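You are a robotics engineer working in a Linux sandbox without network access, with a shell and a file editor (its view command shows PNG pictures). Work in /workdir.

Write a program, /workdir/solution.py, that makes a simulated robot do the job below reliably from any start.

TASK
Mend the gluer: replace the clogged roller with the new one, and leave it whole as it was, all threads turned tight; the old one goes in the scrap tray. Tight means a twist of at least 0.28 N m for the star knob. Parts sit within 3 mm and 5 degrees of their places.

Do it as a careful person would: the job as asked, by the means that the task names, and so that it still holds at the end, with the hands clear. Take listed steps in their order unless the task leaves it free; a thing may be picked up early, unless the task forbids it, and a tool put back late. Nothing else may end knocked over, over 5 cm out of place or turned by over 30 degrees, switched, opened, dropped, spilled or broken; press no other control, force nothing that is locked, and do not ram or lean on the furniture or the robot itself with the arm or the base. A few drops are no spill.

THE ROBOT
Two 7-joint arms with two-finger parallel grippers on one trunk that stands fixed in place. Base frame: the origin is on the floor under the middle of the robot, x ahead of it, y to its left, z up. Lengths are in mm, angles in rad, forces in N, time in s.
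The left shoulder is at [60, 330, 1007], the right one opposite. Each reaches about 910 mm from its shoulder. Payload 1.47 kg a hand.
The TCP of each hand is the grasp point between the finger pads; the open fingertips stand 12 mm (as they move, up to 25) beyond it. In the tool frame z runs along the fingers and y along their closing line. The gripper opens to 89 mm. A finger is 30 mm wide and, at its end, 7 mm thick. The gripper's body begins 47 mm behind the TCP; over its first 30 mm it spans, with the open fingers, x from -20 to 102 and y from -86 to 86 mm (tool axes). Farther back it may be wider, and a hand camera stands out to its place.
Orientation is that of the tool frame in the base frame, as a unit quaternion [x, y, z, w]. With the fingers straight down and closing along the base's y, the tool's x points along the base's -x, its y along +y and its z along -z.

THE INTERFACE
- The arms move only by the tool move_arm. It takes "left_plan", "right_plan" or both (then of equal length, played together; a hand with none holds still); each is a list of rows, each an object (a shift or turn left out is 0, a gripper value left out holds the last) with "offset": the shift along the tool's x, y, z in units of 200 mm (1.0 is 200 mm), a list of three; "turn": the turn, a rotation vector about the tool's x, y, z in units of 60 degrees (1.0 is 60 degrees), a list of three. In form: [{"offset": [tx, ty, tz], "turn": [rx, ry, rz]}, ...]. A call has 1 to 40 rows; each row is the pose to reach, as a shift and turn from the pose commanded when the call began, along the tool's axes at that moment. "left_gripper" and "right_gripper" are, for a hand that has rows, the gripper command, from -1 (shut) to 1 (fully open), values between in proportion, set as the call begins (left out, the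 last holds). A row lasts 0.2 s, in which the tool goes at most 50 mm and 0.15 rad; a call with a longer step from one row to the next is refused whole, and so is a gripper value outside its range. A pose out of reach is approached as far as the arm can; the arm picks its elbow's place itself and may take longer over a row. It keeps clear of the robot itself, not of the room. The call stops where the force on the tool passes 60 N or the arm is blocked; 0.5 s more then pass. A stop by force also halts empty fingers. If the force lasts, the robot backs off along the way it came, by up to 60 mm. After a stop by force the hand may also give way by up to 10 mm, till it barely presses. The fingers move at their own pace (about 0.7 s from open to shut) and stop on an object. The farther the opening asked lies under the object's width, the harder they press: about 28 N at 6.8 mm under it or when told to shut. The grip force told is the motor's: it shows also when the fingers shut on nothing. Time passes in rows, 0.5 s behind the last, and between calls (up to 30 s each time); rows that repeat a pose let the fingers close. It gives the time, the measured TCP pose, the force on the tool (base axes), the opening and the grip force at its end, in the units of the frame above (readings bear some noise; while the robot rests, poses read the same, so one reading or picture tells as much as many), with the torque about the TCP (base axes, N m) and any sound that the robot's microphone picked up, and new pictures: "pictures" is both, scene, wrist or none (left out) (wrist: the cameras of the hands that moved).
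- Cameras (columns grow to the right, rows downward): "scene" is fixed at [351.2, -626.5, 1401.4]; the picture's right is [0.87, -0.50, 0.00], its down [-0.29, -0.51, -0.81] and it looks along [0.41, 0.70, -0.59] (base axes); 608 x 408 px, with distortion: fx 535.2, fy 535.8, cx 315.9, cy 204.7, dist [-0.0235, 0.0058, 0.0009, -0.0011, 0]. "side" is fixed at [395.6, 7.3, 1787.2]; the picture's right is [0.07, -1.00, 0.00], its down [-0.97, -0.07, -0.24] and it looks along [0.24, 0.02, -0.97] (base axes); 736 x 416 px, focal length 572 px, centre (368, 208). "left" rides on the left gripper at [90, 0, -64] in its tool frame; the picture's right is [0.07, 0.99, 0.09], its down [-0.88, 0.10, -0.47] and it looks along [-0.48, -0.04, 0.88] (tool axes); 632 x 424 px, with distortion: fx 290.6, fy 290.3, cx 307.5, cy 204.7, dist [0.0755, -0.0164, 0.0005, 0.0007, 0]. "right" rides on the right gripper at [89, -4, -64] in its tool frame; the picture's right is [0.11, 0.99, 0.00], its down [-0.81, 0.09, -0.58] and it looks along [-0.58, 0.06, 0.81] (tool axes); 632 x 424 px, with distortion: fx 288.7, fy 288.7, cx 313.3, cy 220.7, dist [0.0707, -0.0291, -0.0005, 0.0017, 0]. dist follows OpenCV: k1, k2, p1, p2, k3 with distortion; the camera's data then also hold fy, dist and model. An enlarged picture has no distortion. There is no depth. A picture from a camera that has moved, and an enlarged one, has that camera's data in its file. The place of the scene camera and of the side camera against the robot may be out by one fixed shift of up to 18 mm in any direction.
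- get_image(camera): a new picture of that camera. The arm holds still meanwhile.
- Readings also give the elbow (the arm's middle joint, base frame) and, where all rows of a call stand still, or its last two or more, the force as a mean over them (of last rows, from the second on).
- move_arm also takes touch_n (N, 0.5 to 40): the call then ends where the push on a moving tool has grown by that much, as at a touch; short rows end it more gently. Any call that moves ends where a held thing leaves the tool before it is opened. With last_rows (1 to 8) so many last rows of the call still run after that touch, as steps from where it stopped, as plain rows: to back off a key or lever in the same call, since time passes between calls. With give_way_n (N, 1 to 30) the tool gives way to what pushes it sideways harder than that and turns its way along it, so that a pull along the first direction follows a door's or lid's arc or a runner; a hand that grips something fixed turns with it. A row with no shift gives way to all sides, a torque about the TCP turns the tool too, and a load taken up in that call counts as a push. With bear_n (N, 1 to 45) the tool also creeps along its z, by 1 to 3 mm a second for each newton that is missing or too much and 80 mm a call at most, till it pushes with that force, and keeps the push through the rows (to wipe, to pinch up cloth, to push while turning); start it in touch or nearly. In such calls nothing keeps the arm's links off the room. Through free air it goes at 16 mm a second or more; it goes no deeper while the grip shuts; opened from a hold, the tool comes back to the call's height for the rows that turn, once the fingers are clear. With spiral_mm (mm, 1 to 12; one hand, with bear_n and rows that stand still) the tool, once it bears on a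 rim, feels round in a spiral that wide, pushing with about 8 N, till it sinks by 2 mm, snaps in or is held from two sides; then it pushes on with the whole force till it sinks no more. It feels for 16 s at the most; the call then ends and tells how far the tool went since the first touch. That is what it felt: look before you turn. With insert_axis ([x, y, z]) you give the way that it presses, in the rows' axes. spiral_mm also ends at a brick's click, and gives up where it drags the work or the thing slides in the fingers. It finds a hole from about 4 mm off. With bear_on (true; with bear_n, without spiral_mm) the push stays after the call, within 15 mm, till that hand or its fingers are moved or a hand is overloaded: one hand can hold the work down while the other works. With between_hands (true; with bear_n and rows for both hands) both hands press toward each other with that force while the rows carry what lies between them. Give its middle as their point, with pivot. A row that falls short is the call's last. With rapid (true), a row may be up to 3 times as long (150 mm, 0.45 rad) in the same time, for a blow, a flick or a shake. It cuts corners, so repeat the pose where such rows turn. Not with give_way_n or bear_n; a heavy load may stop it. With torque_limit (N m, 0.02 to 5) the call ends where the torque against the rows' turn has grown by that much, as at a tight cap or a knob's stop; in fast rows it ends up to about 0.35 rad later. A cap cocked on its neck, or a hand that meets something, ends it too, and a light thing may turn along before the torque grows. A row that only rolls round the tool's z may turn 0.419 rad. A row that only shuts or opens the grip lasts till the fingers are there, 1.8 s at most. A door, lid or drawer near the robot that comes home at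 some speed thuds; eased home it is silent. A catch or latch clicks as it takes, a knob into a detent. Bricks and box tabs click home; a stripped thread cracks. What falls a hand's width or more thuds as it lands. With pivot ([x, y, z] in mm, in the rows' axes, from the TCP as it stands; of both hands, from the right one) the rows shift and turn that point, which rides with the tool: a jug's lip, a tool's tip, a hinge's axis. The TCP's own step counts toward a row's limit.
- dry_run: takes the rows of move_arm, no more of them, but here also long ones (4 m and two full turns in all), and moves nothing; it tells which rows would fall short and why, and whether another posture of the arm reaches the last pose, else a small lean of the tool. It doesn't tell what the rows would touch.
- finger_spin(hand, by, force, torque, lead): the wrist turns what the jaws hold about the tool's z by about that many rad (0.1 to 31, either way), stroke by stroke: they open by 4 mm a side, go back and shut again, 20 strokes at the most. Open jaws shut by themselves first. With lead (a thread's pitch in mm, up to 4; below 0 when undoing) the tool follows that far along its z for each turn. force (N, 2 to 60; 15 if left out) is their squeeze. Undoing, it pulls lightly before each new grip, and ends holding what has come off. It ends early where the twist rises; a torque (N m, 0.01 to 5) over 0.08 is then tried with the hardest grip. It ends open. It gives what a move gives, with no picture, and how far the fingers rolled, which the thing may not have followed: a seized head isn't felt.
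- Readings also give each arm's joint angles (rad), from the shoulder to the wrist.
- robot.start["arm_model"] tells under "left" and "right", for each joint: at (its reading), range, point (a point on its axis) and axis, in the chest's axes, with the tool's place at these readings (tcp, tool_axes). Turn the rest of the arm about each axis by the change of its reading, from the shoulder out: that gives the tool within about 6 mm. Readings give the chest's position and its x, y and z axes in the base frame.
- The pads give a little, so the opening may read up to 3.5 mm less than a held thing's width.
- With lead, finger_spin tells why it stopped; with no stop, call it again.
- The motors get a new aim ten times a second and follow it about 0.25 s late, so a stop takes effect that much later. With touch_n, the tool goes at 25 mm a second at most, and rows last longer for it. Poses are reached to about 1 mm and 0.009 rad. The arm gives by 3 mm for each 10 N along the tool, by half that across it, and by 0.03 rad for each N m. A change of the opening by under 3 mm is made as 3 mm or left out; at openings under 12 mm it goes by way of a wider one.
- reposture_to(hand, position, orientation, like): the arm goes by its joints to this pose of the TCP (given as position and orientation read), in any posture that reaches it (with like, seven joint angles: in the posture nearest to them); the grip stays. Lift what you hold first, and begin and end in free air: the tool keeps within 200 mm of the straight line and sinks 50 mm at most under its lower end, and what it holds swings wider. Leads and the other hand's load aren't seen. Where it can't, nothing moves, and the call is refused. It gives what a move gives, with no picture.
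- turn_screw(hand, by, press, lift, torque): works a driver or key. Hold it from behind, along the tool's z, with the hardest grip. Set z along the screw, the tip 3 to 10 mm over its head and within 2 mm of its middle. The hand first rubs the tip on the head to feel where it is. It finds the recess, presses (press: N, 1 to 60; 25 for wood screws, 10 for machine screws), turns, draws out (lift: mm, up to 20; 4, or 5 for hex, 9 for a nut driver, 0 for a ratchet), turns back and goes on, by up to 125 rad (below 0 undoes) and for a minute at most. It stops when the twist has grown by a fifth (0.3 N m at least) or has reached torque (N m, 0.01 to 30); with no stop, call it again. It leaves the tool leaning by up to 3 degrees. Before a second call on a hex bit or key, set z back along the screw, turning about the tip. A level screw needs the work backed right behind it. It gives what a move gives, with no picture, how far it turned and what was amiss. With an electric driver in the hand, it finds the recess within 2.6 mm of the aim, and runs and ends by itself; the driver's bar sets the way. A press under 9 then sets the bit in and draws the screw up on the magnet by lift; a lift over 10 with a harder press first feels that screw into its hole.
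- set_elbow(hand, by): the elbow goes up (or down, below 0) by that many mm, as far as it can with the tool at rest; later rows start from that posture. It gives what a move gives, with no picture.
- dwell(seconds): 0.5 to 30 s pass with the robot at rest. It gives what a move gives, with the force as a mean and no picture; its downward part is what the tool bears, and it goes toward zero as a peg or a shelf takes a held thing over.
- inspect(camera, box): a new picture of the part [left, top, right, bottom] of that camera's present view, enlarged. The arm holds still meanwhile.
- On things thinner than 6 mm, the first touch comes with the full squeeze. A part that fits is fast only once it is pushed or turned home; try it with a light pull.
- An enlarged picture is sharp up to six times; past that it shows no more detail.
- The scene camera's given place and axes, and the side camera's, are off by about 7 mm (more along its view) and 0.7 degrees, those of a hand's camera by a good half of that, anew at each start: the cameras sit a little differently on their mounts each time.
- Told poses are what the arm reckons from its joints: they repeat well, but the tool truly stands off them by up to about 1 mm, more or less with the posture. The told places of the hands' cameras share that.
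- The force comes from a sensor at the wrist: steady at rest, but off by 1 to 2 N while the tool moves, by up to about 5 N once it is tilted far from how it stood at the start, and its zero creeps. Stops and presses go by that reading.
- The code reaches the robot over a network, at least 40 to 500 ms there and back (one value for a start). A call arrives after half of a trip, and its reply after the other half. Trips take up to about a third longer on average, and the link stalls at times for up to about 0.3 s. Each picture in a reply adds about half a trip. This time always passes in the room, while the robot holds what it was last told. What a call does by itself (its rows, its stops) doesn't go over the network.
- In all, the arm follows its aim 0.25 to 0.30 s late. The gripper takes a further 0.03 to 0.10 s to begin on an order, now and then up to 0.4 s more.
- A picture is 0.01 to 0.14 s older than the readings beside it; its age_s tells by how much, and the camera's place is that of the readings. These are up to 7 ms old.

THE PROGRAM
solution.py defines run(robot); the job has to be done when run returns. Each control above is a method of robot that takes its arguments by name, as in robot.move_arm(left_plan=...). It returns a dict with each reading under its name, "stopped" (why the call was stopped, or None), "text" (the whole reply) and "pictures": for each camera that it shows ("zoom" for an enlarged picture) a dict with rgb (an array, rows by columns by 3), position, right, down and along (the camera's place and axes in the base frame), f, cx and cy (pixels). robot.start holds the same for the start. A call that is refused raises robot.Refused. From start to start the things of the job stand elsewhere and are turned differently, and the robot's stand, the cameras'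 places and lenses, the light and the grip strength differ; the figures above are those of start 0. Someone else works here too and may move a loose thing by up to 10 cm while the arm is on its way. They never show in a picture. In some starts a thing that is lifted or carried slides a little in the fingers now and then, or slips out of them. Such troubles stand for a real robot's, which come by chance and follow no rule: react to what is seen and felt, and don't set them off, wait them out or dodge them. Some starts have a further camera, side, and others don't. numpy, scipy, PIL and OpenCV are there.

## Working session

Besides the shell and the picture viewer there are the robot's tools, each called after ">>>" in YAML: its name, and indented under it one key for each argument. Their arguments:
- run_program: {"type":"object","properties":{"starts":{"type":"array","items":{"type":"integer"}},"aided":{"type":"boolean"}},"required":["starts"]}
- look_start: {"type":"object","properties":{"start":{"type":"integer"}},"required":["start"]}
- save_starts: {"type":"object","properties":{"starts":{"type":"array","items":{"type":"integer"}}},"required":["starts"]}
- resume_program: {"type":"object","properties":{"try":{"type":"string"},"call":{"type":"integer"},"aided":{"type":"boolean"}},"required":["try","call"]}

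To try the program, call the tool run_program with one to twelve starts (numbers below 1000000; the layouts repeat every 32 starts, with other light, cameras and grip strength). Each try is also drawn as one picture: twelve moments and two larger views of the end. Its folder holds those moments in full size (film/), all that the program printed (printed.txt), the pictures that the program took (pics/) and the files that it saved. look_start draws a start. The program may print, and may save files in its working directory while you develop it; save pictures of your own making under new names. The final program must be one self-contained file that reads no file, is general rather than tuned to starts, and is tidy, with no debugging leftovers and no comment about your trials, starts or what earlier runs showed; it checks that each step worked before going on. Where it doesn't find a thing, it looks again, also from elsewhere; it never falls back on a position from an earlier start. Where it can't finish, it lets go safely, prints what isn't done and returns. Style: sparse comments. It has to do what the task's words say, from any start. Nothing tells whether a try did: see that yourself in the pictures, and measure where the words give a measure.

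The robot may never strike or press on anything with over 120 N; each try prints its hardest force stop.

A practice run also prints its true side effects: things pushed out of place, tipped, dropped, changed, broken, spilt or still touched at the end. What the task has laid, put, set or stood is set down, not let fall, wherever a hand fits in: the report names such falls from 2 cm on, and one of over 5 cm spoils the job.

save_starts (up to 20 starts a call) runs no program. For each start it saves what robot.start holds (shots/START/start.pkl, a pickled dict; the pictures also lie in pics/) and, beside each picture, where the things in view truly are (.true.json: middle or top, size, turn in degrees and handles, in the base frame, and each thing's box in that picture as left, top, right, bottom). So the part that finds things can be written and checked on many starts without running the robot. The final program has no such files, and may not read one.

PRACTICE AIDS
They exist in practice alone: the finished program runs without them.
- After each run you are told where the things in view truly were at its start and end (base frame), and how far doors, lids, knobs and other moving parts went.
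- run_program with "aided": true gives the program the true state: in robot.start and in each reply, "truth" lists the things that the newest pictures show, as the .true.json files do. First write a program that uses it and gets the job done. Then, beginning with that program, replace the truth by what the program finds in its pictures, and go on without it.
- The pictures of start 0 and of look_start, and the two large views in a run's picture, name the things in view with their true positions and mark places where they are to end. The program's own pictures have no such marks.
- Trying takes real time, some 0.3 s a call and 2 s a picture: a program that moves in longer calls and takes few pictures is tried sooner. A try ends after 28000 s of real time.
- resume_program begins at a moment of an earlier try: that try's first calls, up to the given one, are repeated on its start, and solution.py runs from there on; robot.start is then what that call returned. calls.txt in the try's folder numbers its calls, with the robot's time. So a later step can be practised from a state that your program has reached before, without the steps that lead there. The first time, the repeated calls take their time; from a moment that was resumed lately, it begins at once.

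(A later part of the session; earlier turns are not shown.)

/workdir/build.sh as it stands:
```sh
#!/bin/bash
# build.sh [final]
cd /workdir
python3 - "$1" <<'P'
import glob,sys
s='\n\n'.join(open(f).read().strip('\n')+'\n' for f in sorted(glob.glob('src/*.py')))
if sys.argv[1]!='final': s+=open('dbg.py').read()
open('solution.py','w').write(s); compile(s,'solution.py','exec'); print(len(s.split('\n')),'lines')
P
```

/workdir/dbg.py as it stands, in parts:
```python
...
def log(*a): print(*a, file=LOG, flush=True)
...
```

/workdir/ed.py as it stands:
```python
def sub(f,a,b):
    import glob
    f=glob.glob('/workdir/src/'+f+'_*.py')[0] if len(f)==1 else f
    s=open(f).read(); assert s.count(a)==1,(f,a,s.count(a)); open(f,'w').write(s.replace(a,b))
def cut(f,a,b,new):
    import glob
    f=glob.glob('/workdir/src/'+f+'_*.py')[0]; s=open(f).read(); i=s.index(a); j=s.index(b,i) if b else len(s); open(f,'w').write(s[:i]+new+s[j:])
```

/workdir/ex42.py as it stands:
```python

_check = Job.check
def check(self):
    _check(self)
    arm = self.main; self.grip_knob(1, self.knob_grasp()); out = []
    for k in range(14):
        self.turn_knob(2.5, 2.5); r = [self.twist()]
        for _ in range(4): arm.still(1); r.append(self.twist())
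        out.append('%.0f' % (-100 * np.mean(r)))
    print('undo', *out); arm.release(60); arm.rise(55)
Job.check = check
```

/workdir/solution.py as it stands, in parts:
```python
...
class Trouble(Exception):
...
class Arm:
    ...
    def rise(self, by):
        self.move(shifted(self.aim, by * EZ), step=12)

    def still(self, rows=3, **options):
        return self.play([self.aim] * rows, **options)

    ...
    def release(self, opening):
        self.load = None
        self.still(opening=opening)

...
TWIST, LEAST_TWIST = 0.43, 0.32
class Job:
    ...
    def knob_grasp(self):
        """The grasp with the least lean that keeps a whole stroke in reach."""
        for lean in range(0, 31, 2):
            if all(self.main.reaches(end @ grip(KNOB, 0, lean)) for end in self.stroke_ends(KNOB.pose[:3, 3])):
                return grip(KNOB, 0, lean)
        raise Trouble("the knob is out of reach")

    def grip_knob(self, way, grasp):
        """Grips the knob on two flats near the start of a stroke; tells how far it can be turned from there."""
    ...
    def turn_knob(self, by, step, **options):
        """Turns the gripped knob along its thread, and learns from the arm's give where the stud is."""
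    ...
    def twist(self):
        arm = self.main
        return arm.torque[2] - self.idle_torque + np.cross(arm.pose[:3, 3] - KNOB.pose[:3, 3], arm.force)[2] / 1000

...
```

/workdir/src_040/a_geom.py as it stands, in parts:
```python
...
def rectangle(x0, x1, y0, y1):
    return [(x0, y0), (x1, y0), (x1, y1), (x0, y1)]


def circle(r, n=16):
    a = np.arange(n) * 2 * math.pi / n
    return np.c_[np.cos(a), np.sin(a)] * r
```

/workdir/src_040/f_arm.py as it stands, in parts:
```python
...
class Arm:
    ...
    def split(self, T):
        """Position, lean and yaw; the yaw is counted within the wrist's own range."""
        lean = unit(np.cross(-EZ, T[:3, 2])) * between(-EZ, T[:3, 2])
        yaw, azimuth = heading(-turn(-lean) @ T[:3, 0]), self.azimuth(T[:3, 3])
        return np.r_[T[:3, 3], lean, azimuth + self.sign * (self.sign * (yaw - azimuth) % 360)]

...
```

>>> run_program:
  starts: [1023,1024,1025,1026,1027,1028,1029,1030,1031,1032,1034,1048]
  aided: true

```text
start 1023: the program ran to its end; ended at 1036 s after 422 calls; force stops 0; side effects: none; picture: runs/043_start1023/film.png
truly, at the start (base frame, mm): roller middle [570.0, -314.0, 773.0], turned -137.0 degrees; bearing yoke middle [621.0, -70.0, 823.0], turned -94.0 degrees; star knob middle [663.0, -73.0, 846.0], turned 123.0 degrees; clogged roller middle [599.0, -74.0, 807.0], turned -94.0 degrees; cem scrap top [596.0, 201.0, 745.0], turned -93.0 degrees; roller cradle middle [571.0, -315.0, 759.0], turned -137.0 degrees; leaflet middle [819.0, -129.0, 874.0], turned -91.0 degrees; scrap tray middle [596.0, 201.0, 759.0], turned -93.0 degrees
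truly, at the end (base frame, mm): roller middle [600.0, -73.0, 807.0], turned -95.0 degrees; bearing yoke middle [621.0, -70.0, 823.0], turned -94.0 degrees; star knob middle [663.0, -73.0, 845.0], turned -19.0 degrees; clogged roller middle [597.0, 195.0, 766.0], turned -92.0 degrees; cem scrap top [596.0, 201.0, 745.0], turned -93.0 degrees; roller cradle middle [571.0, -315.0, 759.0], turned -137.0 degrees; scrap tray middle [596.0, 201.0, 759.0], turned -93.0 degrees; sealed gear oil tin middle [970.0, -642.0, 806.0], turned -41.0 degrees
The knob is tight at 0.45 N m.
undo 23 24 18 9 8 -2 7 -6 1 3 1 1 1 2
The gluer is mended.

start 1024: the program ran to its end; ended at 917 s after 416 calls; force stops 0; side effects: none; picture: runs/043_start1024/film.png
truly, at the start (base frame, mm): roller middle [696.0, -246.0, 768.0], turned -38.0 degrees; bearing yoke middle [635.0, 66.0, 822.0], turned -94.0 degrees; star knob middle [677.0, 63.0, 845.0], turned -130.0 degrees; clogged roller middle [614.0, 63.0, 806.0], turned -94.0 degrees; cem scrap top [660.0, 325.0, 744.0], turned -105.0 degrees
truly, at the end (base frame, mm): roller middle [614.0, 63.0, 806.0], turned -94.0 degrees; bearing yoke middle [636.0, 66.0, 822.0], turned -94.0 degrees; star knob middle [677.0, 63.0, 844.0], turned 118.0 degrees; clogged roller middle [658.0, 319.0, 765.0], turned -105.0 degrees; cem scrap top [660.0, 325.0, 744.0], turned -105.0 degrees; scrap tray middle [660.0, 325.0, 758.0], turned -105.0 degrees; roller cradle middle [689.0, -247.0, 758.0], turned -95.0 degrees
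The knob is tight at 0.44 N m.
undo 32 35 17 20 14 11 5 -0 2 1 3 4 3 1
The gluer is mended.

start 1025: the program ran to its end; ended at 1035 s after 438 calls; force stops 0; side effects: none; picture: runs/043_start1025/film.png
truly, at the start (base frame, mm): roller middle [620.0, -176.0, 772.0], turned -57.0 degrees; bearing yoke middle [632.0, 93.0, 822.0], turned -91.0 degrees; star knob middle [674.0, 93.0, 844.0], turned -91.0 degrees; clogged roller middle [611.0, 89.0, 806.0], turned -91.0 degrees; cem scrap top [698.0, 393.0, 744.0], turned -99.0 degrees; roller cradle middle [622.0, -175.0, 758.0], turned -58.0 degrees
truly, at the end (base frame, mm): roller middle [611.0, 88.0, 806.0], turned -91.0 degrees; bearing yoke middle [632.0, 93.0, 822.0], turned -91.0 degrees; star knob middle [674.0, 93.0, 844.0], turned 176.0 degrees; clogged roller middle [698.0, 387.0, 765.0], turned -99.0 degrees; cem scrap top [698.0, 393.0, 744.0], turned -99.0 degrees; scrap tray middle [698.0, 393.0, 758.0], turned -99.0 degrees; roller cradle middle [622.0, -175.0, 758.0], turned -58.0 degrees
The knob is tight at 0.43 N m.
undo -5 13 45 30 3 -2 10 3 -5 -0 1 2 3 1
The gluer is mended.

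start 1026: the program ran to its end; ended at 1115 s after 453 calls; force stops 0; side effects: none; picture: runs/043_start1026/film.png
truly, at the start (base frame, mm): roller middle [702.0, -299.0, 769.0], turned -137.0 degrees; bearing yoke middle [655.0, 69.0, 823.0], turned -88.0 degrees; star knob middle [697.0, 71.0, 845.0], turned -88.0 degrees; clogged roller middle [635.0, 64.0, 807.0], turned -88.0 degrees; cem scrap top [662.0, 372.0, 745.0], turned -94.0 degrees; roller cradle middle [709.0, -292.0, 759.0], turned -36.0 degrees
truly, at the end (base frame, mm): roller middle [635.0, 64.0, 807.0], turned -88.0 degrees; bearing yoke middle [656.0, 70.0, 823.0], turned -88.0 degrees; star knob middle [697.0, 71.0, 845.0], turned 167.0 degrees; clogged roller middle [663.0, 367.0, 766.0], turned -94.0 degrees; cem scrap top [662.0, 372.0, 745.0], turned -94.0 degrees; scrap tray middle [662.0, 372.0, 759.0], turned -94.0 degrees; roller cradle middle [709.0, -292.0, 759.0], turned -36.0 degrees
The knob is tight at 0.48 N m.
undo 27 12 -1 26 2 13 13 -7 -10 -7 -8 4 2 4
The gluer is mended.

start 1027: the program ran to its end; ended at 997 s after 428 calls; force stops 0; side effects: none; picture: runs/043_start1027/film.png
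truly, at the start (base frame, mm): roller middle [744.0, -255.0, 768.0], turned -138.0 degrees; bearing yoke middle [652.0, -1.0, 818.0], turned -86.0 degrees; star knob middle [694.0, 2.0, 841.0], turned -175.0 degrees; clogged roller middle [631.0, -7.0, 802.0], turned -86.0 degrees; cem scrap top [635.0, 266.0, 740.0], turned -121.0 degrees
truly, at the end (base frame, mm): roller middle [631.0, -7.0, 802.0], turned -86.0 degrees; bearing yoke middle [652.0, -1.0, 818.0], turned -87.0 degrees; star knob middle [694.0, 2.0, 840.0], turned 45.0 degrees; clogged roller middle [633.0, 261.0, 761.0], turned -122.0 degrees; cem scrap top [635.0, 266.0, 740.0], turned -121.0 degrees; scrap tray middle [635.0, 266.0, 753.0], turned -121.0 degrees; roller cradle middle [745.0, -256.0, 754.0], turned -138.0 degrees
The knob is tight at 0.45 N m.
undo 25 20 1 -4 14 9 3 -7 -0 1 1 3 0 4
The gluer is mended.

start 1028: the program ran to its end; ended at 1024 s after 426 calls; force stops 0; side effects: none; picture: runs/043_start1028/film.png
truly, at the start (base frame, mm): roller middle [742.0, -137.0, 768.0], turned -60.0 degrees; bearing yoke middle [620.0, 174.0, 818.0], turned -84.0 degrees; star knob middle [662.0, 179.0, 840.0], turned -84.0 degrees; clogged roller middle [600.0, 167.0, 802.0], turned -84.0 degrees; cem scrap top [600.0, 486.0, 740.0], turned -91.0 degrees
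truly, at the end (base frame, mm): roller middle [600.0, 168.0, 802.0], turned -84.0 degrees; bearing yoke middle [620.0, 175.0, 818.0], turned -84.0 degrees; star knob middle [662.0, 179.0, 840.0], turned -113.0 degrees; clogged roller middle [598.0, 479.0, 761.0], turned -91.0 degrees; cem scrap top [600.0, 486.0, 740.0], turned -91.0 degrees; scrap tray middle [600.0, 486.0, 754.0], turned -91.0 degrees
The knob is tight at 0.43 N m.
undo 22 14 4 28 13 -6 -2 -1 3 1 1 1 1 -1
The gluer is mended.

start 1029: the program ran to its end; ended at 1141 s after 464 calls; force stops 0; side effects: none; picture: runs/043_start1029/film.png
truly, at the start (base frame, mm): roller middle [760.0, -207.0, 771.0], turned 48.0 degrees; bearing yoke middle [648.0, 83.0, 825.0], turned -87.0 degrees; star knob middle [689.0, 85.0, 847.0], turned 11.0 degrees; clogged roller middle [627.0, 77.0, 809.0], turned -87.0 degrees; cem scrap top [741.0, 303.0, 747.0], turned -62.0 degrees
truly, at the end (base frame, mm): roller middle [628.0, 76.0, 809.0], turned -87.0 degrees; bearing yoke middle [648.0, 82.0, 825.0], turned -87.0 degrees; star knob middle [689.0, 85.0, 847.0], turned 109.0 degrees; clogged roller middle [743.0, 298.0, 768.0], turned -61.0 degrees; cem scrap top [741.0, 303.0, 747.0], turned -62.0 degrees; scrap tray middle [741.0, 303.0, 760.0], turned -62.0 degrees
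The knob is tight at 0.51 N m.
undo 20 41 20 25 13 19 13 16 8 -5 5 0 0 -0
The gluer is mended.

start 1030: the program ran to its end; ended at 880 s after 415 calls; force stops 0; side effects: none; picture: runs/043_start1030/film.png
truly, at the start (base frame, mm): roller middle [627.0, -195.0, 768.0], turned -170.0 degrees; bearing yoke middle [645.0, 143.0, 821.0], turned -87.0 degrees; star knob middle [687.0, 145.0, 845.0], turned 77.0 degrees; clogged roller middle [624.0, 137.0, 805.0], turned -87.0 degrees; cem scrap top [664.0, 374.0, 743.0], turned -69.0 degrees
truly, at the end (base frame, mm): roller middle [625.0, 137.0, 805.0], turned -87.0 degrees; bearing yoke middle [646.0, 143.0, 821.0], turned -87.0 degrees; star knob middle [687.0, 145.0, 843.0], turned 62.0 degrees; clogged roller middle [665.0, 368.0, 764.0], turned -70.0 degrees; cem scrap top [664.0, 374.0, 743.0], turned -69.0 degrees; scrap tray middle [664.0, 374.0, 757.0], turned -69.0 degrees; roller cradle middle [649.0, -199.0, 757.0], turned -104.0 degrees
The knob is tight at 0.45 N m.
undo 34 29 25 25 7 7 -3 5 1 2 2 1 2 2
The gluer is mended.

start 1031: the program ran to its end; ended at 985 s after 469 calls; force stops 0; side effects: none; picture: runs/043_start1031/film.png
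truly, at the start (base frame, mm): roller middle [582.0, -174.0, 769.0], turned 154.0 degrees; bearing yoke middle [638.0, 108.0, 823.0], turned -93.0 degrees; star knob middle [680.0, 106.0, 846.0], turned -138.0 degrees; clogged roller middle [617.0, 104.0, 807.0], turned -93.0 degrees; cem scrap top [667.0, 398.0, 745.0], turned -85.0 degrees; roller cradle middle [587.0, -183.0, 759.0], turned -61.0 degrees
truly, at the end (base frame, mm): roller middle [618.0, 104.0, 806.0], turned -93.0 degrees; bearing yoke middle [639.0, 108.0, 823.0], turned -93.0 degrees; star knob middle [680.0, 106.0, 845.0], turned -8.0 degrees; clogged roller middle [666.0, 393.0, 766.0], turned -85.0 degrees; cem scrap top [667.0, 398.0, 745.0], turned -85.0 degrees; scrap tray middle [667.0, 398.0, 758.0], turned -85.0 degrees; roller cradle middle [587.0, -183.0, 759.0], turned -61.0 degrees
The knob is tight at 0.64 N m.
undo 24 11 23 16 23 31 22 11 4 6 3 3 3 0
The gluer is mended.

start 1032: the program ran to its end; ended at 969 s after 440 calls; force stops 0; side effects: none; picture: runs/043_start1032/film.png
truly, at the start (base frame, mm): roller middle [699.0, -88.0, 759.0], turned -47.0 degrees; bearing yoke middle [605.0, 138.0, 813.0], turned -87.0 degrees; star knob middle [647.0, 140.0, 836.0], turned -11.0 degrees; clogged roller middle [585.0, 132.0, 797.0], turned -87.0 degrees; cem scrap top [669.0, 358.0, 735.0], turned -102.0 degrees; scrap tray middle [669.0, 358.0, 748.0], turned -102.0 degrees; roller cradle middle [721.0, -98.0, 749.0], turned -135.0 degrees
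truly, at the end (base frame, mm): roller middle [584.0, 133.0, 797.0], turned -87.0 degrees; bearing yoke middle [606.0, 138.0, 813.0], turned -87.0 degrees; star knob middle [647.0, 140.0, 835.0], turned -59.0 degrees; clogged roller middle [668.0, 354.0, 756.0], turned -101.0 degrees; cem scrap top [669.0, 358.0, 735.0], turned -102.0 degrees; scrap tray middle [669.0, 358.0, 748.0], turned -102.0 degrees
The new roller slipped out of the fingers.
The knob is tight at 0.48 N m.
undo 32 10 14 13 -17 2 -1 -1 1 4 1 2 3 1
The gluer is mended.

start 1034: the program ran to its end; ended at 1114 s after 430 calls; force stops 0; side effects: none; picture: runs/043_start1034/film.png
truly, at the start (base frame, mm): roller middle [769.0, -181.0, 775.0], turned 9.0 degrees; bearing yoke middle [637.0, 92.0, 829.0], turned -88.0 degrees; star knob middle [679.0, 93.0, 852.0], turned 142.0 degrees; clogged roller middle [617.0, 86.0, 813.0], turned -88.0 degrees; cem scrap top [603.0, 342.0, 751.0], turned -100.0 degrees; scrap tray middle [603.0, 342.0, 765.0], turned -100.0 degrees
truly, at the end (base frame, mm): roller middle [617.0, 87.0, 813.0], turned -88.0 degrees; bearing yoke middle [638.0, 92.0, 829.0], turned -88.0 degrees; star knob middle [679.0, 93.0, 851.0], turned -8.0 degrees; clogged roller middle [601.0, 336.0, 772.0], turned -100.0 degrees; cem scrap top [603.0, 342.0, 751.0], turned -100.0 degrees; scrap tray middle [603.0, 342.0, 765.0], turned -100.0 degrees
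The knob is tight at 0.55 N m.
undo 39 26 20 6 15 12 6 6 2 -2 -0 -0 1 1
The gluer is mended.

start 1048: the program ran to its end; ended at 1023 s after 432 calls; force stops 0; side effects: none; picture: runs/043_start1048/film.png
truly, at the start (base frame, mm): roller middle [629.0, -214.0, 762.0], turned -11.0 degrees; bearing yoke middle [631.0, 165.0, 816.0], turned -87.0 degrees; star knob middle [673.0, 167.0, 839.0], turned 85.0 degrees; clogged roller middle [610.0, 159.0, 800.0], turned -87.0 degrees; cem scrap top [659.0, 431.0, 738.0], turned -58.0 degrees; roller cradle middle [651.0, -197.0, 752.0], turned -81.0 degrees
truly, at the end (base frame, mm): roller middle [611.0, 158.0, 800.0], turned -87.0 degrees; bearing yoke middle [631.0, 165.0, 816.0], turned -86.0 degrees; star knob middle [673.0, 167.0, 838.0], turned 61.0 degrees; clogged roller middle [662.0, 427.0, 759.0], turned -58.0 degrees; cem scrap top [659.0, 431.0, 738.0], turned -58.0 degrees; scrap tray middle [659.0, 431.0, 752.0], turned -58.0 degrees; roller cradle middle [651.0, -197.0, 752.0], turned -81.0 degrees
The knob is tight at 0.46 N m.
undo 15 19 14 32 -10 17 16 1 -8 2 1 3 4 4
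The gluer is mended.
```

```bash
cd /workdir; cat > t38.py <<'EOF'
import sys,re,numpy as np,cv2
def rows(run):
    o=[]
    for l in open('runs/%s/log.txt'%run):
        m=re.match(r' *(\d+) +([\d.]+) [lr] (\S+) +\[(.*?)\] r(\d+).* w ([\d.]+) f \[(.*?)\] tq (\S+) (\S+) (\S+)(.*)',l)
        if m: o.append(dict(n=int(m[1]),who=m[3],p=np.array(m[4].split(),float),r=int(m[5]),w=float(m[6]),f=np.array(m[7].split(),float),tq=np.array(m.group(8,9,10),float),x=m[11]))
    return o
if __name__=='__main__':
  ims=[]
  for run in sys.argv[1:]:
    R=rows(run); a=[r for r in R if 'snug' in r['who']]; b=[r for r in R if r['who'] in('turn_knob<check','check') and r['w']<45]
    im=np.full((240,420,3),255,np.uint8); Y=lambda t:int(180-t*150)
    for t in (0,.28,.6): cv2.line(im,(0,Y(t)),(420,Y(t)),(200,200,200))
    x=5
    for r in a+b:
        if 'turn_knob' in r['who']: x+=13
        c=(255,0,0) if 'snug' in r['who'] else (0,0,255); s=1 if 'snug' in r['who'] else -1
        cv2.circle(im,(x,Y(s*r['tq'][2])),2,c,-1); cv2.circle(im,(x+3,Y((r['w']-39)/3)),1,(0,160,0),-1)
    cv2.putText(im,run,(4,14),0,.45,(0,0,0)); cv2.rectangle(im,(0,0),(419,239),(0,0,0)); ims.append(im)
  while len(ims)%3: ims.append(ims[0]*0)
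  cv2.imwrite('v/a.png',np.vstack([np.hstack(ims[i:i+3]) for i in range(0,len(ims),3)]))
EOF
python3 t38.py $(ls runs | grep ^043); grep -B3 -A200 "snug" runs/043_start1032/log.txt | grep -v ">>" | sed -E 's/ q [-0-9. ]+ w/ w/; s/  +/ /g' | cut -c1-170 | head -64
```

```text
319 838.4 l shut<grip_knob<tighten [42.4 -0.9 39.5] r240 l0 s549 w 39.1 f [ 0.9 -0.5 -0. ] tq 0.08 0.11 0.03
320 846.8 l turn_knob<tighten<knob_on [42.1 -1.5 39.2] r121 l0 s550 w 39.1 f [ 0. -1. 0.1] tq 0.38 -0.31 0.00 stopped in row 40 (left): the torque grew by the amount aske
321 847.9 l turn_knob<snug<tighten [42.1 -1.5 39.2] r119 l0 s550 w 39.1 f [ 0.4 -0.6 0.1] tq 0.02 0.73 0.00
322 848.7 l snug<tighten<knob_on [42.1 -1.5 39.1] r119 l0 s550 w 39.1 f [ 0.7 -0.5 0.1] tq -0.02 -0.25 0.16
323 849.9 l turn_knob<snug<tighten [42.1 -1.5 39.1] r116 l0 s550 w 39.1 f [ 0.4 -0.7 0.4] tq 0.20 0.45 0.24
324 850.6 l snug<tighten<knob_on [42.1 -1.5 39. ] r116 l0 s550 w 39.1 f [ 0.6 -0.7 0.3] tq 0.39 0.04 0.29
325 851.8 l turn_knob<snug<tighten [42.1 -1.5 38.9] r114 l0 s550 w 39.1 f [ 0.2 -0.9 0.6] tq 0.33 -0.16 0.49
326 852.6 l snug<tighten<knob_on [42.1 -1.5 38.9] r114 l0 s550 w 39.1 f [ 0.2 -0.8 0.6] tq 0.24 0.44 0.28
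327 853.3 l snug<tighten<knob_on [42.1 -1.5 38.8] r114 l0 s550 w 39.1 f [ 0.5 -0.8 0.6] tq 0.23 0.70 0.18
328 854.1 l snug<tighten<knob_on [42.1 -1.5 38.8] r114 l0 s550 w 39.1 f [ 0.3 -0.9 0.3] tq 0.22 0.69 0.17
329 854.9 l snug<tighten<knob_on [42.1 -1.5 38.8] r114 l0 s550 w 39.1 f [ 0.3 -0.9 0.2] tq -0.03 0.20 0.13
330 856.2 l turn_knob<snug<tighten [42. -1.5 38.8] r112 l0 s550 w 39.7 f [ 1.2 -1. -0.4] tq 0.09 -0.40 0.55
331 857.0 l snug<tighten<knob_on [42. -1.5 38.9] r112 l0 s549 w 39.7 f [ 1. -0.9 -0.4] tq 0.34 0.75 0.28
332 857.9 l snug<tighten<knob_on [42. -1.5 38.9] r112 l0 s549 w 39.7 f [ 0.7 -0.9 -0.4] tq -0.05 -0.57 0.40
333 858.6 l snug<tighten<knob_on [42. -1.5 39. ] r111 l0 s549 w 39.7 f [ 0.5 -0.8 -0.4] tq 0.25 0.43 0.32
334 859.4 l snug<tighten<knob_on [42. -1.5 39. ] r111 l0 s549 w 39.7 f [ 0.1 -0.7 -0.1] tq -0.11 0.19 0.14
335 860.6 l turn_knob<snug<tighten [42. -1.5 39. ] r110 l0 s550 w 39.7 f [ 0.3 -0.8 -0. ] tq 0.00 0.41 0.41
336 861.3 l snug<tighten<knob_on [42. -1.5 38.9] r109 l0 s550 w 39.7 f [ 0.3 -0.7 0.4] tq 0.35 0.17 0.49
337 862.1 l snug<tighten<knob_on [42. -1.5 38.9] r109 l0 s550 w 39.7 f [ 0.4 -0.6 0.3] tq -0.07 0.09 0.24
338 862.9 l snug<tighten<knob_on [42. -1.5 38.9] r109 l0 s550 w 39.7 f [ 0.4 -0.5 0.3] tq -0.15 -0.50 0.41
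339 863.6 l snug<tighten<knob_on [42. -1.5 38.8] r109 l0 s550 w 39.7 f [ 0.8 -0.6 0.2] tq 0.19 0.72 0.16
340 864.8 l turn_knob<snug<tighten [42. -1.5 38.7] r107 l0 s550 w 39.7 f [ 0.5 -0.8 0.2] tq -0.01 -0.24 0.67
341 865.6 l snug<tighten<knob_on [42. -1.5 38.7] r107 l0 s550 w 39.7 f [ 0.7 -0.5 0.2] tq 0.34 0.79 0.42
342 866.3 l snug<tighten<knob_on [42. -1.5 38.7] r107 l0 s549 w 39.7 f [ 0.9 -0.8 0.4] tq 0.19 0.68 0.24
343 867.1 l snug<tighten<knob_on [41.9 -1.7 38.7] r107 l0 s550 w 39.7 f [ 0.5 -0.8 -0. ] tq -0.22 -0.48 0.42
344 867.9 l snug<tighten<knob_on [41.9 -1.7 38.7] r107 l0 s550 w 39.7 f [ 0.7 -0.7 -0. ] tq 0.37 0.77 0.34
345 869.8 l turn_knob<snug<tighten [41.9 -1.7 38.9] r104 l0 s550 w 39.7 f [ 1.1 -1.3 -0.3] tq -0.26 -0.48 0.50
346 870.6 l snug<tighten<knob_on [41.9 -1.7 39.1] r104 l0 s550 w 39.7 f [ 1.3 -1.5 -0.8] tq 0.48 0.67 0.40
347 871.3 l snug<tighten<knob_on [41.9 -1.6 39.4] r104 l0 s550 w 39.7 f [ 0.9 -1.2 -0.5] tq -0.16 -0.46 0.42
348 872.1 l snug<tighten<knob_on [41.9 -1.5 39.5] r104 l0 s550 w 39.7 f [ 0.8 -1.2 -0.6] tq 0.40 0.69 0.31
349 872.9 l snug<tighten<knob_on [41.9 -1.5 39.7] r104 l0 s550 w 39.7 f [ 0.1 -0.8 -0.5] tq -0.23 -0.54 0.45
350 874.0 l turn_knob<snug<tighten [41.9 -1.5 39.9] r102 l0 s550 w 39.7 f [ 0.2 -0.8 -0.6] tq -0.02 0.27 0.59
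351 874.8 l snug<tighten<knob_on [42.3 -1.5 39.7] r102 l0 s550 w 40.0 f [ 0.1 -0.4 -0.6] tq -0.13 -0.39 0.62
352 875.6 l snug<tighten<knob_on [42.3 -1.5 39.9] r102 l0 s550 w 40.0 f [ 0.2 -0.4 -0.8] tq 0.30 0.66 0.32
353 876.3 l snug<tighten<knob_on [42.3 -1.5 40. ] r102 l0 s550 w 39.7 f [ 0.3 -0.8 -0.5] tq 0.50 0.61 0.54
354 877.1 l snug<tighten<knob_on [42.3 -1.5 40. ] r102 l0 s550 w 39.7 f [ 0.1 -0.9 -0.4] tq -0.25 -0.53 0.46
355 879.2 l release<tighten<knob_on [42.3 -1.5 39.4] r101 l0 s550 w 60.5 f [ 0.4 -0.7 -0.8] tq 0.10 0.08 0.03
356 880.8 l rise<tighten<knob_on [42.1 -1.8 94.7] r101 l0 s562 w 60.5 f [ 0.3 -0.3 -0.7] tq 0.04 0.05 0.02
===== check after call 356
357 882.2 l travel<check [ -0.1 0.1 120.4] r120 l0 s533 w 88.7 f [ 0.9 -0.4 -0.2] tq 0.06 0.13 0.02
358 883.0 l look<check [ -0.2 0.2 120.1] r120 l0 s533 w 88.7 f [ 0.7 -0.6 -0.4] tq 0.11 0.10 0.02
359 887.2 l travel<check [ -0.3 0.5 120.5] r240 l0 s530 w 88.7 f [ 0.5 -0.6 -0.5] tq 0.11 0.09 0.01
360 888.0 l look<check [ 0.1 0.6 119.9] r240 l0 s530 w 88.7 f [ 0.5 -0.5 -0.6] tq 0.10 0.07 0.02
361 890.9 l travel<grip_knob<check [42.7 -1.4 84.7] r164 l0 s561 w 88.7 f [ 0.3 -0.6 -0.8] tq 0.10 0.06 0.03
362 892.2 l travel<grip_knob<check [41.6 -1.6 78.4] r164 l0 s557 w 60.1 f [ 0.4 -0.4 -0.6] tq 0.07 0.06 0.01
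363 896.0 l lower<grip_knob<check [42.2 -1.1 38.9] r164 l0 s551 w 60.1 f [ 0.5 -0.6 -0.2] tq 0.10 0.08 0.02
364 897.8 l shut<grip_knob<check [42.1 -1. 38.9] r164 l0 s551 w 39.1 f [ 0.5 -0.6 0.1] tq -0.26 0.10 -0.04
365 898.9 l turn_knob<check [42.2 -1.1 38.8] r166 l0 s551 w 39.1 f [ 1.3 0. -0.2] tq -0.35 0.21 -0.59
366 899.7 l check [42.2 -1.1 38.8] r166 l0 s551 w 39.1 f [ 1.2 -0.4 0. ] tq 0.64 -0.15 -0.15
367 900.4 l check [42.2 -1.1 38.8] r166 l0 s551 w 39.1 f [ 1.2 -0.6 0.1] tq -0.34 0.16 -0.56
368 901.2 l check [42.2 -1.1 38.8] r166 l0 s551 w 39.1 f [ 1.2 -0.6 0. ] tq -0.08 0.23 -0.08
369 902.0 l check [42.2 -1.1 38.8] r166 l0 s551 w 39.1 f [ 1.2 -0.6 0. ] tq 0.58 0.20 -0.11
370 903.1 l turn_knob<check [42.2 -1.1 38.8] r168 l0 s551 w 39.1 f [ 0.5 -0.1 -0.6] tq 0.22 0.12 -0.18
371 903.9 l check [42.2 -1.1 38.8] r169 l0 s551 w 39.1 f [ 0.3 -0.4 -0.7] tq -0.17 0.03 -0.14
372 904.7 l check [42.2 -1.1 38.8] r169 l0 s551 w 39.1 f [ 0.3 -0.5 -0.8] tq 0.53 -0.02 0.13
373 905.4 l check [42.2 -1.1 38.8] r169 l0 s551 w 39.1 f [ 0.2 -0.4 -0.8] tq 0.57 0.04 0.09
374 906.2 l check [42.2 -1.1 38.8] r169 l0 s551 w 39.1 f [ 0.2 -0.3 -0.8] tq 0.11 -0.05 -0.29
375 907.4 l turn_knob<check [42.2 -1.1 38.8] r171 l0 s551 w 39.1 f [0.8 0.1 0.1] tq -0.34 0.00 -0.58
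376 908.1 l check [42.2 -1.1 38.8] r171 l0 s551 w 39.1 f [ 0.8 -0.3 0.2] tq 0.61 0.10 0.04
377 908.9 l check [42.2 -1.1 38.8] r172 l0 s551 w 39.1 f [ 0.7 -0.3 0.1] tq 0.10 0.31 0.14
378 909.7 l check [42.2 -1.1 38.8] r172 l0 s550 w 39.1 f [ 0.7 -0.4 0.1] tq 0.10 0.04 -0.38
379 910.5 l check [42.2 -1.1 38.8] r172 l0 s550 w 39.1 f [ 0.6 -0.3 0.1] tq 0.47 0.14 0.16
380 912.4 l turn_knob<check [42.2 -1.1 38.8] r174 l0 s551 w 39.1 f [ 1.2 -0.3 -0.4] tq -0.09 0.26 0.03
381 913.2 l check [42.2 -1.1 38.8] r174 l0 s550 w 39.1 f [ 0.6 -0.4 -0.4] tq 0.64 0.07 0.08
```

View /workdir/v/a.png

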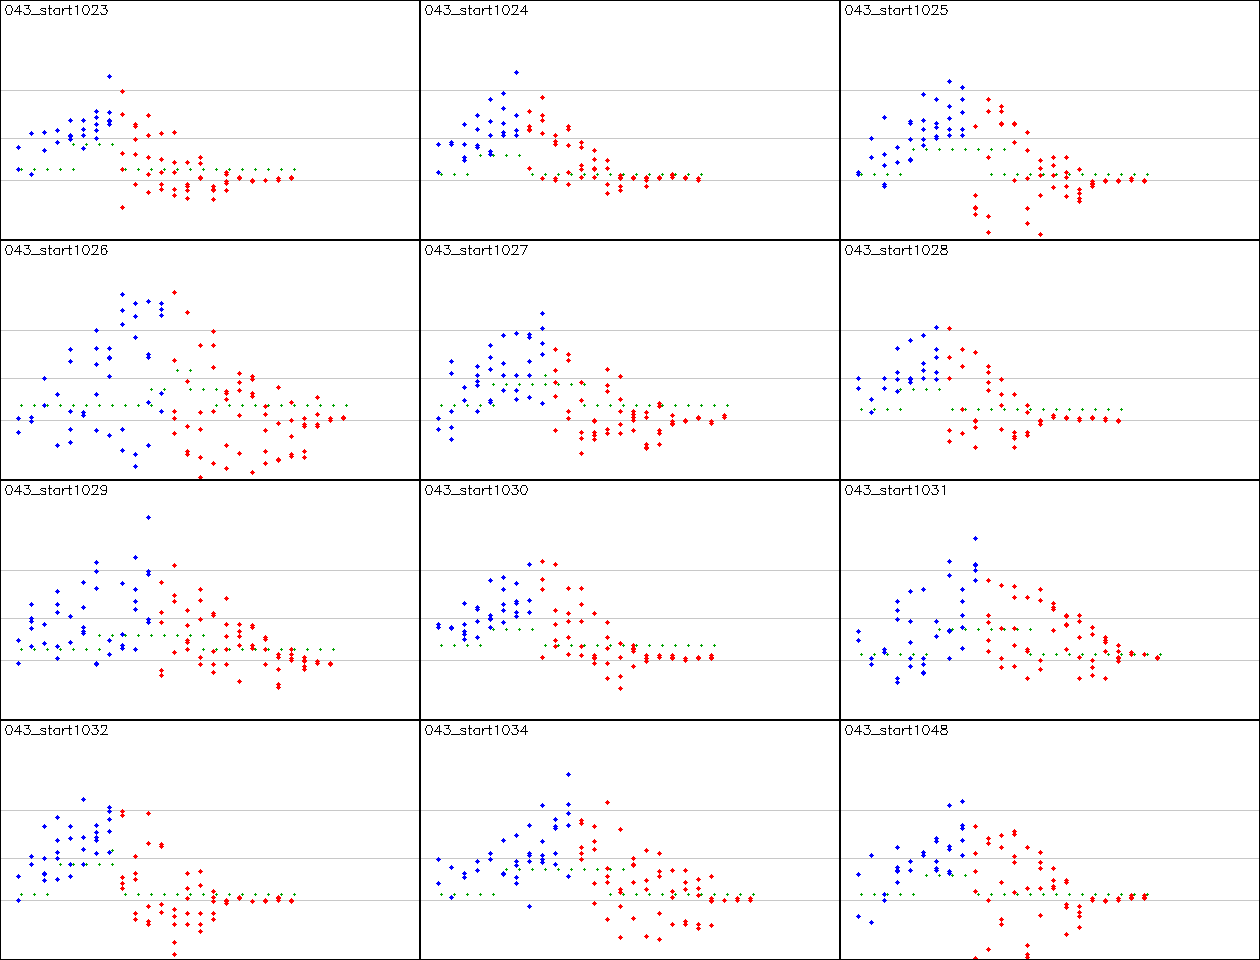

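```bash
cd /workdir; cat runs/*/log.txt | grep -o "heard:.*" | sort | uniq -c; cat > p.py <<'EOF'
from ed import sub, cut
sub('g', """        \"\"\"Turns on in small steps till the twist is reached or the jaws give; tells the highest lasting twist.\"\"\"
""", """        \"\"\"Turns on in small steps till the twist is reached or the jaws give; tells the highest lasting twist.

        The readings chatter below the thread's friction, so repeated high ones count as well as their mean.
        \"\"\"
""")
sub('g', """            most, peak = max(most, sum(readings) / 5), max(peak, *readings)
""", """            most, peak = max(most, sum(readings) / 5, 0.6 * sorted(readings)[-2]), max(peak, *readings)
""")
sub('f', """        self.aim = self.pose if self.stopped else poses[-1]
""", """        self.aim = self.pose if self.stopped else poses[-1]
        self.heard_crack |= "crack" in reply["text"]
""")
sub('f', """        self.fix = np.eye(4)
""", """        self.fix, self.heard_crack = np.eye(4), False
""")
sub('g', """            arm.release(60)
            if twist >= LEAST_TWIST:
""", """            arm.release(60)
            if arm.heard_crack:
                raise Trouble("the knob's thread has cracked")
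            if twist >= LEAST_TWIST:
""")
EOF
python3 p.py; cat > ex43.py <<'EOF'

_check = Job.check
def check(self):
    _check(self)
    arm = self.main; self.grip_knob(-1, self.knob_grasp()); out = []
    for k in range(12):
        self.turn_knob(-2.5, 2.5); r = [self.twist()]
        for _ in range(3): arm.still(1); r.append(self.twist())
        out.append('%.0f%s' % (100 * max(r), '!' * arm.heard_crack))
        if arm.width > 42: break
    print('over', *out, arm.width); arm.release(60); arm.rise(55)
Job.check = check
EOF
./build.sh && cat inj.py ex43.py >> solution.py
```

```text
     10 heard: thud
      1 heard: thud stopped in row 17 (left): the held thing left the tool; the commanded pose is now the measured one
      2 heard: thud, thud
      3 heard: thud, thud, thud
      1 heard: thud, thud, thud, thud stops so far: 1
1800 lines
```

>>> run_program:
  starts: [1035,1036,1037,1038,1039,1040,1041,1042,1043,1044,1058,1063]
  aided: true

```text
start 1035: the program ran to its end; ended at 1404 s after 582 calls; force stops 0; side effects: none; picture: runs/044_start1035/film.png
truly, at the start (base frame, mm): roller middle [663.0, -267.0, 764.0], turned 160.0 degrees; bearing yoke middle [637.0, 63.0, 818.0], turned -90.0 degrees; star knob middle [679.0, 63.0, 840.0], turned -90.0 degrees; clogged roller middle [616.0, 58.0, 802.0], turned -90.0 degrees; cem scrap top [647.0, 279.0, 740.0], turned -88.0 degrees; scrap tray middle [647.0, 279.0, 754.0], turned -88.0 degrees
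truly, at the end (base frame, mm): roller middle [616.0, 59.0, 802.0], turned -90.0 degrees; bearing yoke middle [637.0, 62.0, 818.0], turned -90.0 degrees; star knob middle [679.0, 63.0, 840.0], turned -179.0 degrees; clogged roller middle [651.0, 282.0, 761.0], turned -88.0 degrees; cem scrap top [648.0, 285.0, 740.0], turned -89.0 degrees; scrap tray middle [648.0, 285.0, 754.0], turned -89.0 degrees; roller cradle middle [665.0, -285.0, 754.0], turned -108.0 degrees
The yoke slipped out of the fingers.
The yoke slipped out of the fingers.
The clogged roller slipped out of the fingers.
The yoke slipped out of the fingers.
The knob slipped out of the fingers.
The knob is tight at 0.46 N m.
over 76 71 87 96 73 123 135 90 130 97 108 124 41.2
The gluer is mended.

start 1036: the program ran to its end; ended at 947 s after 428 calls; force stops 0; side effects: none; picture: runs/044_start1036/film.png
truly, at the start (base frame, mm): roller middle [722.0, -222.0, 761.0], turned -160.0 degrees; bearing yoke middle [628.0, 57.0, 815.0], turned -87.0 degrees; star knob middle [670.0, 59.0, 839.0], turned -118.0 degrees; clogged roller middle [607.0, 51.0, 799.0], turned -87.0 degrees; cem scrap top [636.0, 320.0, 737.0], turned -63.0 degrees; scrap tray middle [636.0, 320.0, 750.0], turned -63.0 degrees
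truly, at the end (base frame, mm): roller middle [607.0, 50.0, 799.0], turned -87.0 degrees; bearing yoke middle [628.0, 56.0, 815.0], turned -88.0 degrees; star knob middle [670.0, 59.0, 837.0], turned 59.0 degrees; clogged roller middle [640.0, 315.0, 757.0], turned -63.0 degrees; cem scrap top [636.0, 320.0, 737.0], turned -63.0 degrees; scrap tray middle [636.0, 320.0, 750.0], turned -63.0 degrees; roller cradle middle [725.0, -236.0, 751.0], turned -37.0 degrees
The clogged roller slipped out of the fingers.
The yoke slipped out of the fingers.
The knob is tight at 0.48 N m.
over 99 84 95 111 113 116 59 103 151 141 113 77 41.2
The gluer is mended.

start 1037: the program ran to its end; ended at 1275 s after 503 calls; force stops 0; side effects: none; picture: runs/044_start1037/film.png
truly, at the start (base frame, mm): roller middle [739.0, -153.0, 765.0], turned -47.0 degrees; bearing yoke middle [696.0, 123.0, 818.0], turned -89.0 degrees; star knob middle [738.0, 124.0, 842.0], turned -54.0 degrees; clogged roller middle [675.0, 117.0, 802.0], turned -89.0 degrees; cem scrap top [743.0, 348.0, 740.0], turned -89.0 degrees; roller cradle middle [728.0, -146.0, 754.0], turned -94.0 degrees
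truly, at the end (base frame, mm): roller middle [676.0, 117.0, 802.0], turned -89.0 degrees; bearing yoke middle [696.0, 123.0, 818.0], turned -89.0 degrees; star knob middle [738.0, 124.0, 840.0], turned 122.0 degrees; clogged roller middle [756.0, 359.0, 761.0], turned 93.0 degrees; cem scrap top [751.0, 354.0, 740.0], turned -88.0 degrees; scrap tray middle [751.0, 354.0, 754.0], turned -88.0 degrees
The clogged roller slipped out of the fingers.
The yoke slipped out of the fingers.
The knob slipped out of the fingers.
The knob is tight at 0.51 N m.
over 75 88 83 102 98 69 92 98 94 140 110 120 40.7
The gluer is mended.

start 1038: the program ran to its end; ended at 1196 s after 467 calls; force stops 0; side effects: none; picture: runs/044_start1038/film.png
truly, at the start (base frame, mm): roller middle [775.0, -208.0, 773.0], turned -72.0 degrees; bearing yoke middle [643.0, 16.0, 823.0], turned -89.0 degrees; star knob middle [685.0, 17.0, 845.0], turned 21.0 degrees; clogged roller middle [622.0, 11.0, 807.0], turned -89.0 degrees; cem scrap top [635.0, 258.0, 745.0], turned -100.0 degrees; scrap tray middle [635.0, 258.0, 759.0], turned -100.0 degrees
truly, at the end (base frame, mm): roller middle [622.0, 10.0, 807.0], turned -89.0 degrees; bearing yoke middle [644.0, 16.0, 823.0], turned -89.0 degrees; star knob middle [685.0, 17.0, 845.0], turned 2.0 degrees; clogged roller middle [635.0, 253.0, 766.0], turned -99.0 degrees; cem scrap top [636.0, 258.0, 745.0], turned -100.0 degrees; scrap tray middle [636.0, 258.0, 759.0], turned -100.0 degrees
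The yoke slipped out of the fingers.
The clogged roller slipped out of the fingers.
The knob is tight at 0.47 N m.
over 40 73 78 97 93 82 95 112 109 84 86 85 41.6
The gluer is mended.

start 1039: the program ran to its end; ended at 1860 s after 685 calls; force stops 0; side effects: none; picture: runs/044_start1039/film.png
truly, at the start (base frame, mm): roller middle [760.0, -367.0, 775.0], turned -43.0 degrees; bearing yoke middle [659.0, -29.0, 829.0], turned -88.0 degrees; star knob middle [701.0, -28.0, 852.0], turned 40.0 degrees; clogged roller middle [639.0, -35.0, 813.0], turned -88.0 degrees; cem scrap top [636.0, 239.0, 751.0], turned -104.0 degrees; scrap tray middle [636.0, 239.0, 764.0], turned -104.0 degrees
truly, at the end (base frame, mm): roller middle [639.0, -35.0, 812.0], turned -88.0 degrees; bearing yoke middle [660.0, -29.0, 829.0], turned -88.0 degrees; star knob middle [701.0, -28.0, 851.0], turned -64.0 degrees; clogged roller middle [635.0, 236.0, 771.0], turned -104.0 degrees; cem scrap top [636.0, 239.0, 751.0], turned -104.0 degrees; roller cradle middle [757.0, -368.0, 765.0], turned -101.0 degrees; scrap tray middle [636.0, 239.0, 764.0], turned -104.0 degrees
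The knob slipped out of the fingers.
The new roller slipped out of the fingers.
The new roller slipped out of the fingers.
The yoke slipped out of the fingers.
The knob slipped out of the fingers.
The knob is tight at 0.48 N m.
over 62 93 99 106 86 71 79 107 79 101 89 42.1
The gluer is mended.

start 1040: the program ran to its end; ended at 2079 s after 679 calls; force stops 0; side effects: none; picture: runs/044_start1040/film.png
truly, at the start (base frame, mm): roller middle [586.0, -372.0, 773.0], turned 3.0 degrees; bearing yoke middle [623.0, -54.0, 826.0], turned -93.0 degrees; star knob middle [665.0, -56.0, 849.0], turned -135.0 degrees; clogged roller middle [602.0, -57.0, 810.0], turned -93.0 degrees; cem scrap top [613.0, 193.0, 748.0], turned -104.0 degrees; roller cradle middle [578.0, -378.0, 762.0], turned -111.0 degrees
truly, at the end (base frame, mm): roller middle [601.0, -56.0, 810.0], turned -93.0 degrees; bearing yoke middle [623.0, -53.0, 826.0], turned 87.0 degrees; star knob middle [665.0, -56.0, 848.0], turned -17.0 degrees; clogged roller middle [611.0, 188.0, 769.0], turned -104.0 degrees; cem scrap top [613.0, 193.0, 748.0], turned -104.0 degrees; roller cradle middle [578.0, -377.0, 762.0], turned -111.0 degrees; scrap tray middle [613.0, 193.0, 762.0], turned -104.0 degrees
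The knob slipped out of the fingers.
The knob slipped out of the fingers.
The yoke slipped out of the fingers.
The yoke slipped out of the fingers.
The yoke slipped out of the fingers.
The yoke slipped out of the fingers.
The knob is tight at 0.43 N m.
over 80 93 96 85 60 94 118 56 134 102 136 82 40.9
The gluer is mended.

start 1041: the program ran to its end; ended at 1830 s after 559 calls; force stops 0; side effects: cem knob on the floor; picture: runs/044_start1041/film.png
truly, at the start (base frame, mm): roller middle [753.0, -404.0, 768.0], turned -174.0 degrees; bearing yoke middle [683.0, -52.0, 822.0], turned -92.0 degrees; star knob middle [725.0, -53.0, 844.0], turned -92.0 degrees; clogged roller middle [661.0, -56.0, 806.0], turned -92.0 degrees; cem scrap top [758.0, 222.0, 744.0], turned -68.0 degrees; scrap tray middle [758.0, 222.0, 757.0], turned -68.0 degrees
truly, at the end (base frame, mm): roller middle [662.0, -55.0, 806.0], turned -92.0 degrees; bearing yoke middle [683.0, -52.0, 822.0], turned -92.0 degrees; star knob middle [355.0, 69.0, 14.0], turned -61.0 degrees; clogged roller middle [760.0, 218.0, 764.0], turned -68.0 degrees; cem scrap top [758.0, 222.0, 744.0], turned -68.0 degrees; roller cradle middle [762.0, -407.0, 758.0], turned -46.0 degrees; scrap tray middle [758.0, 222.0, 757.0], turned -68.0 degrees
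The knob slipped out of the fingers.
The yoke slipped out of the fingers.
The clogged roller slipped out of the fingers.
The new roller slipped out of the fingers.
Stopped: the knob is not in sight. Not done: turn the knob tight, check the gluer.

start 1042: the program ran to its end; ended at 1316 s after 528 calls; force stops 0; side effects: none; picture: runs/044_start1042/film.png
truly, at the start (base frame, mm): roller middle [776.0, -325.0, 762.0], turned -126.0 degrees; bearing yoke middle [660.0, -10.0, 815.0], turned -94.0 degrees; star knob middle [702.0, -14.0, 838.0], turned -121.0 degrees; clogged roller middle [639.0, -14.0, 799.0], turned -94.0 degrees; cem scrap top [762.0, 236.0, 737.0], turned -132.0 degrees
truly, at the end (base frame, mm): roller middle [639.0, -13.0, 799.0], turned -94.0 degrees; bearing yoke middle [661.0, -11.0, 815.0], turned -94.0 degrees; star knob middle [702.0, -14.0, 837.0], turned 56.0 degrees; clogged roller middle [760.0, 228.0, 758.0], turned -131.0 degrees; cem scrap top [762.0, 236.0, 737.0], turned -132.0 degrees; roller cradle middle [770.0, -334.0, 751.0], turned -81.0 degrees; scrap tray middle [762.0, 236.0, 751.0], turned -132.0 degrees
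The clogged roller slipped out of the fingers.
The yoke slipped out of the fingers.
The knob slipped out of the fingers.
The knob is tight at 0.44 N m.
over 66 48 97 57 96 94 94 105 75 50 89 74 42.0
The gluer is mended.

start 1043: the program ran to its end; ended at 1680 s after 673 calls; force stops 0; side effects: none; picture: runs/044_start1043/film.png
truly, at the start (base frame, mm): roller middle [763.0, -91.0, 772.0], turned -65.0 degrees; bearing yoke middle [652.0, 146.0, 825.0], turned -84.0 degrees; star knob middle [694.0, 151.0, 848.0], turned 21.0 degrees; clogged roller middle [632.0, 139.0, 809.0], turned -84.0 degrees; cem scrap top [683.0, 371.0, 747.0], turned -65.0 degrees
truly, at the end (base frame, mm): roller middle [632.0, 139.0, 809.0], turned -84.0 degrees; bearing yoke middle [652.0, 146.0, 825.0], turned -84.0 degrees; star knob middle [694.0, 151.0, 847.0], turned -119.0 degrees; clogged roller middle [682.0, 383.0, 768.0], turned 114.0 degrees; cem scrap top [680.0, 377.0, 747.0], turned -67.0 degrees; scrap tray middle [680.0, 377.0, 761.0], turned -67.0 degrees
The yoke slipped out of the fingers.
The clogged roller slipped out of the fingers.
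The new roller slipped out of the fingers.
The yoke slipped out of the fingers.
The knob is tight at 0.44 N m.
over 52 109 80 121 119 105 131 94 110 113 152 126 41.3
The gluer is mended.

start 1044: the program ran to its end; ended at 1547 s after 615 calls; force stops 0; side effects: none; picture: runs/044_start1044/film.png
truly, at the start (base frame, mm): roller middle [657.0, -139.0, 775.0], turned 26.0 degrees; bearing yoke middle [604.0, 198.0, 829.0], turned -83.0 degrees; star knob middle [645.0, 203.0, 851.0], turned -83.0 degrees; clogged roller middle [583.0, 190.0, 813.0], turned -83.0 degrees; cem scrap top [543.0, 428.0, 751.0], turned -72.0 degrees; scrap tray middle [543.0, 428.0, 765.0], turned -72.0 degrees; roller cradle middle [668.0, -108.0, 765.0], turned -65.0 degrees
truly, at the end (base frame, mm): roller middle [584.0, 192.0, 813.0], turned -83.0 degrees; bearing yoke middle [604.0, 198.0, 829.0], turned -83.0 degrees; star knob middle [645.0, 203.0, 851.0], turned -65.0 degrees; clogged roller middle [544.0, 424.0, 772.0], turned -71.0 degrees; cem scrap top [543.0, 428.0, 751.0], turned -72.0 degrees; scrap tray middle [543.0, 428.0, 765.0], turned -72.0 degrees; leaflet middle [864.0, 276.0, 880.0], turned -94.0 degrees
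The knob slipped out of the fingers.
The clogged roller slipped out of the fingers.
The yoke slipped out of the fingers.
The knob slipped out of the fingers.
The knob is tight at 0.71 N m.
over 79 92 106 78 77 98 134 110 122 85 105 137 41.1
The gluer is mended.

start 1058: the program ran to its end; ended at 996 s after 429 calls; force stops 0; side effects: none; picture: runs/044_start1058/film.png
truly, at the start (base frame, mm): roller middle [702.0, -299.0, 769.0], turned -137.0 degrees; bearing yoke middle [655.0, 69.0, 823.0], turned -88.0 degrees; star knob middle [697.0, 71.0, 845.0], turned -88.0 degrees; clogged roller middle [635.0, 64.0, 807.0], turned -88.0 degrees; cem scrap top [662.0, 371.0, 745.0], turned -94.0 degrees
truly, at the end (base frame, mm): roller middle [634.0, 64.0, 807.0], turned -88.0 degrees; bearing yoke middle [655.0, 69.0, 823.0], turned -88.0 degrees; star knob middle [697.0, 71.0, 845.0], turned 55.0 degrees; clogged roller middle [663.0, 368.0, 766.0], turned -94.0 degrees; cem scrap top [662.0, 373.0, 745.0], turned -94.0 degrees; scrap tray middle [662.0, 373.0, 759.0], turned -94.0 degrees; roller cradle middle [709.0, -292.0, 759.0], turned -36.0 degrees
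The yoke slipped out of the fingers.
The knob is tight at 0.46 N m.
over 49 62 67 49 93 81 99 117 98 121 130 79 40.5
The gluer is mended.

start 1063: the program ran to its end; ended at 1303 s after 510 calls; force stops 0; side effects: none; picture: runs/044_start1063/film.png
truly, at the start (base frame, mm): roller middle [582.0, -174.0, 769.0], turned 154.0 degrees; bearing yoke middle [638.0, 108.0, 823.0], turned -93.0 degrees; star knob middle [680.0, 106.0, 846.0], turned -138.0 degrees; clogged roller middle [617.0, 104.0, 807.0], turned -93.0 degrees; cem scrap top [667.0, 398.0, 745.0], turned -85.0 degrees; roller cradle middle [587.0, -183.0, 759.0], turned -61.0 degrees; scrap tray middle [667.0, 398.0, 758.0], turned -85.0 degrees
truly, at the end (base frame, mm): roller middle [617.0, 105.0, 806.0], turned -93.0 degrees; bearing yoke middle [639.0, 108.0, 823.0], turned -93.0 degrees; star knob middle [680.0, 106.0, 845.0], turned -66.0 degrees; clogged roller middle [668.0, 393.0, 766.0], turned -85.0 degrees; cem scrap top [667.0, 398.0, 745.0], turned -85.0 degrees; scrap tray middle [667.0, 398.0, 758.0], turned -85.0 degrees; roller cradle middle [587.0, -183.0, 759.0], turned -61.0 degrees
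The knob slipped out of the fingers.
The new roller slipped out of the fingers.
The knob is tight at 0.44 N m.
over 64 77 69 84 89 93 72 90 101 97 86 104 39.9
The gluer is mended.
```

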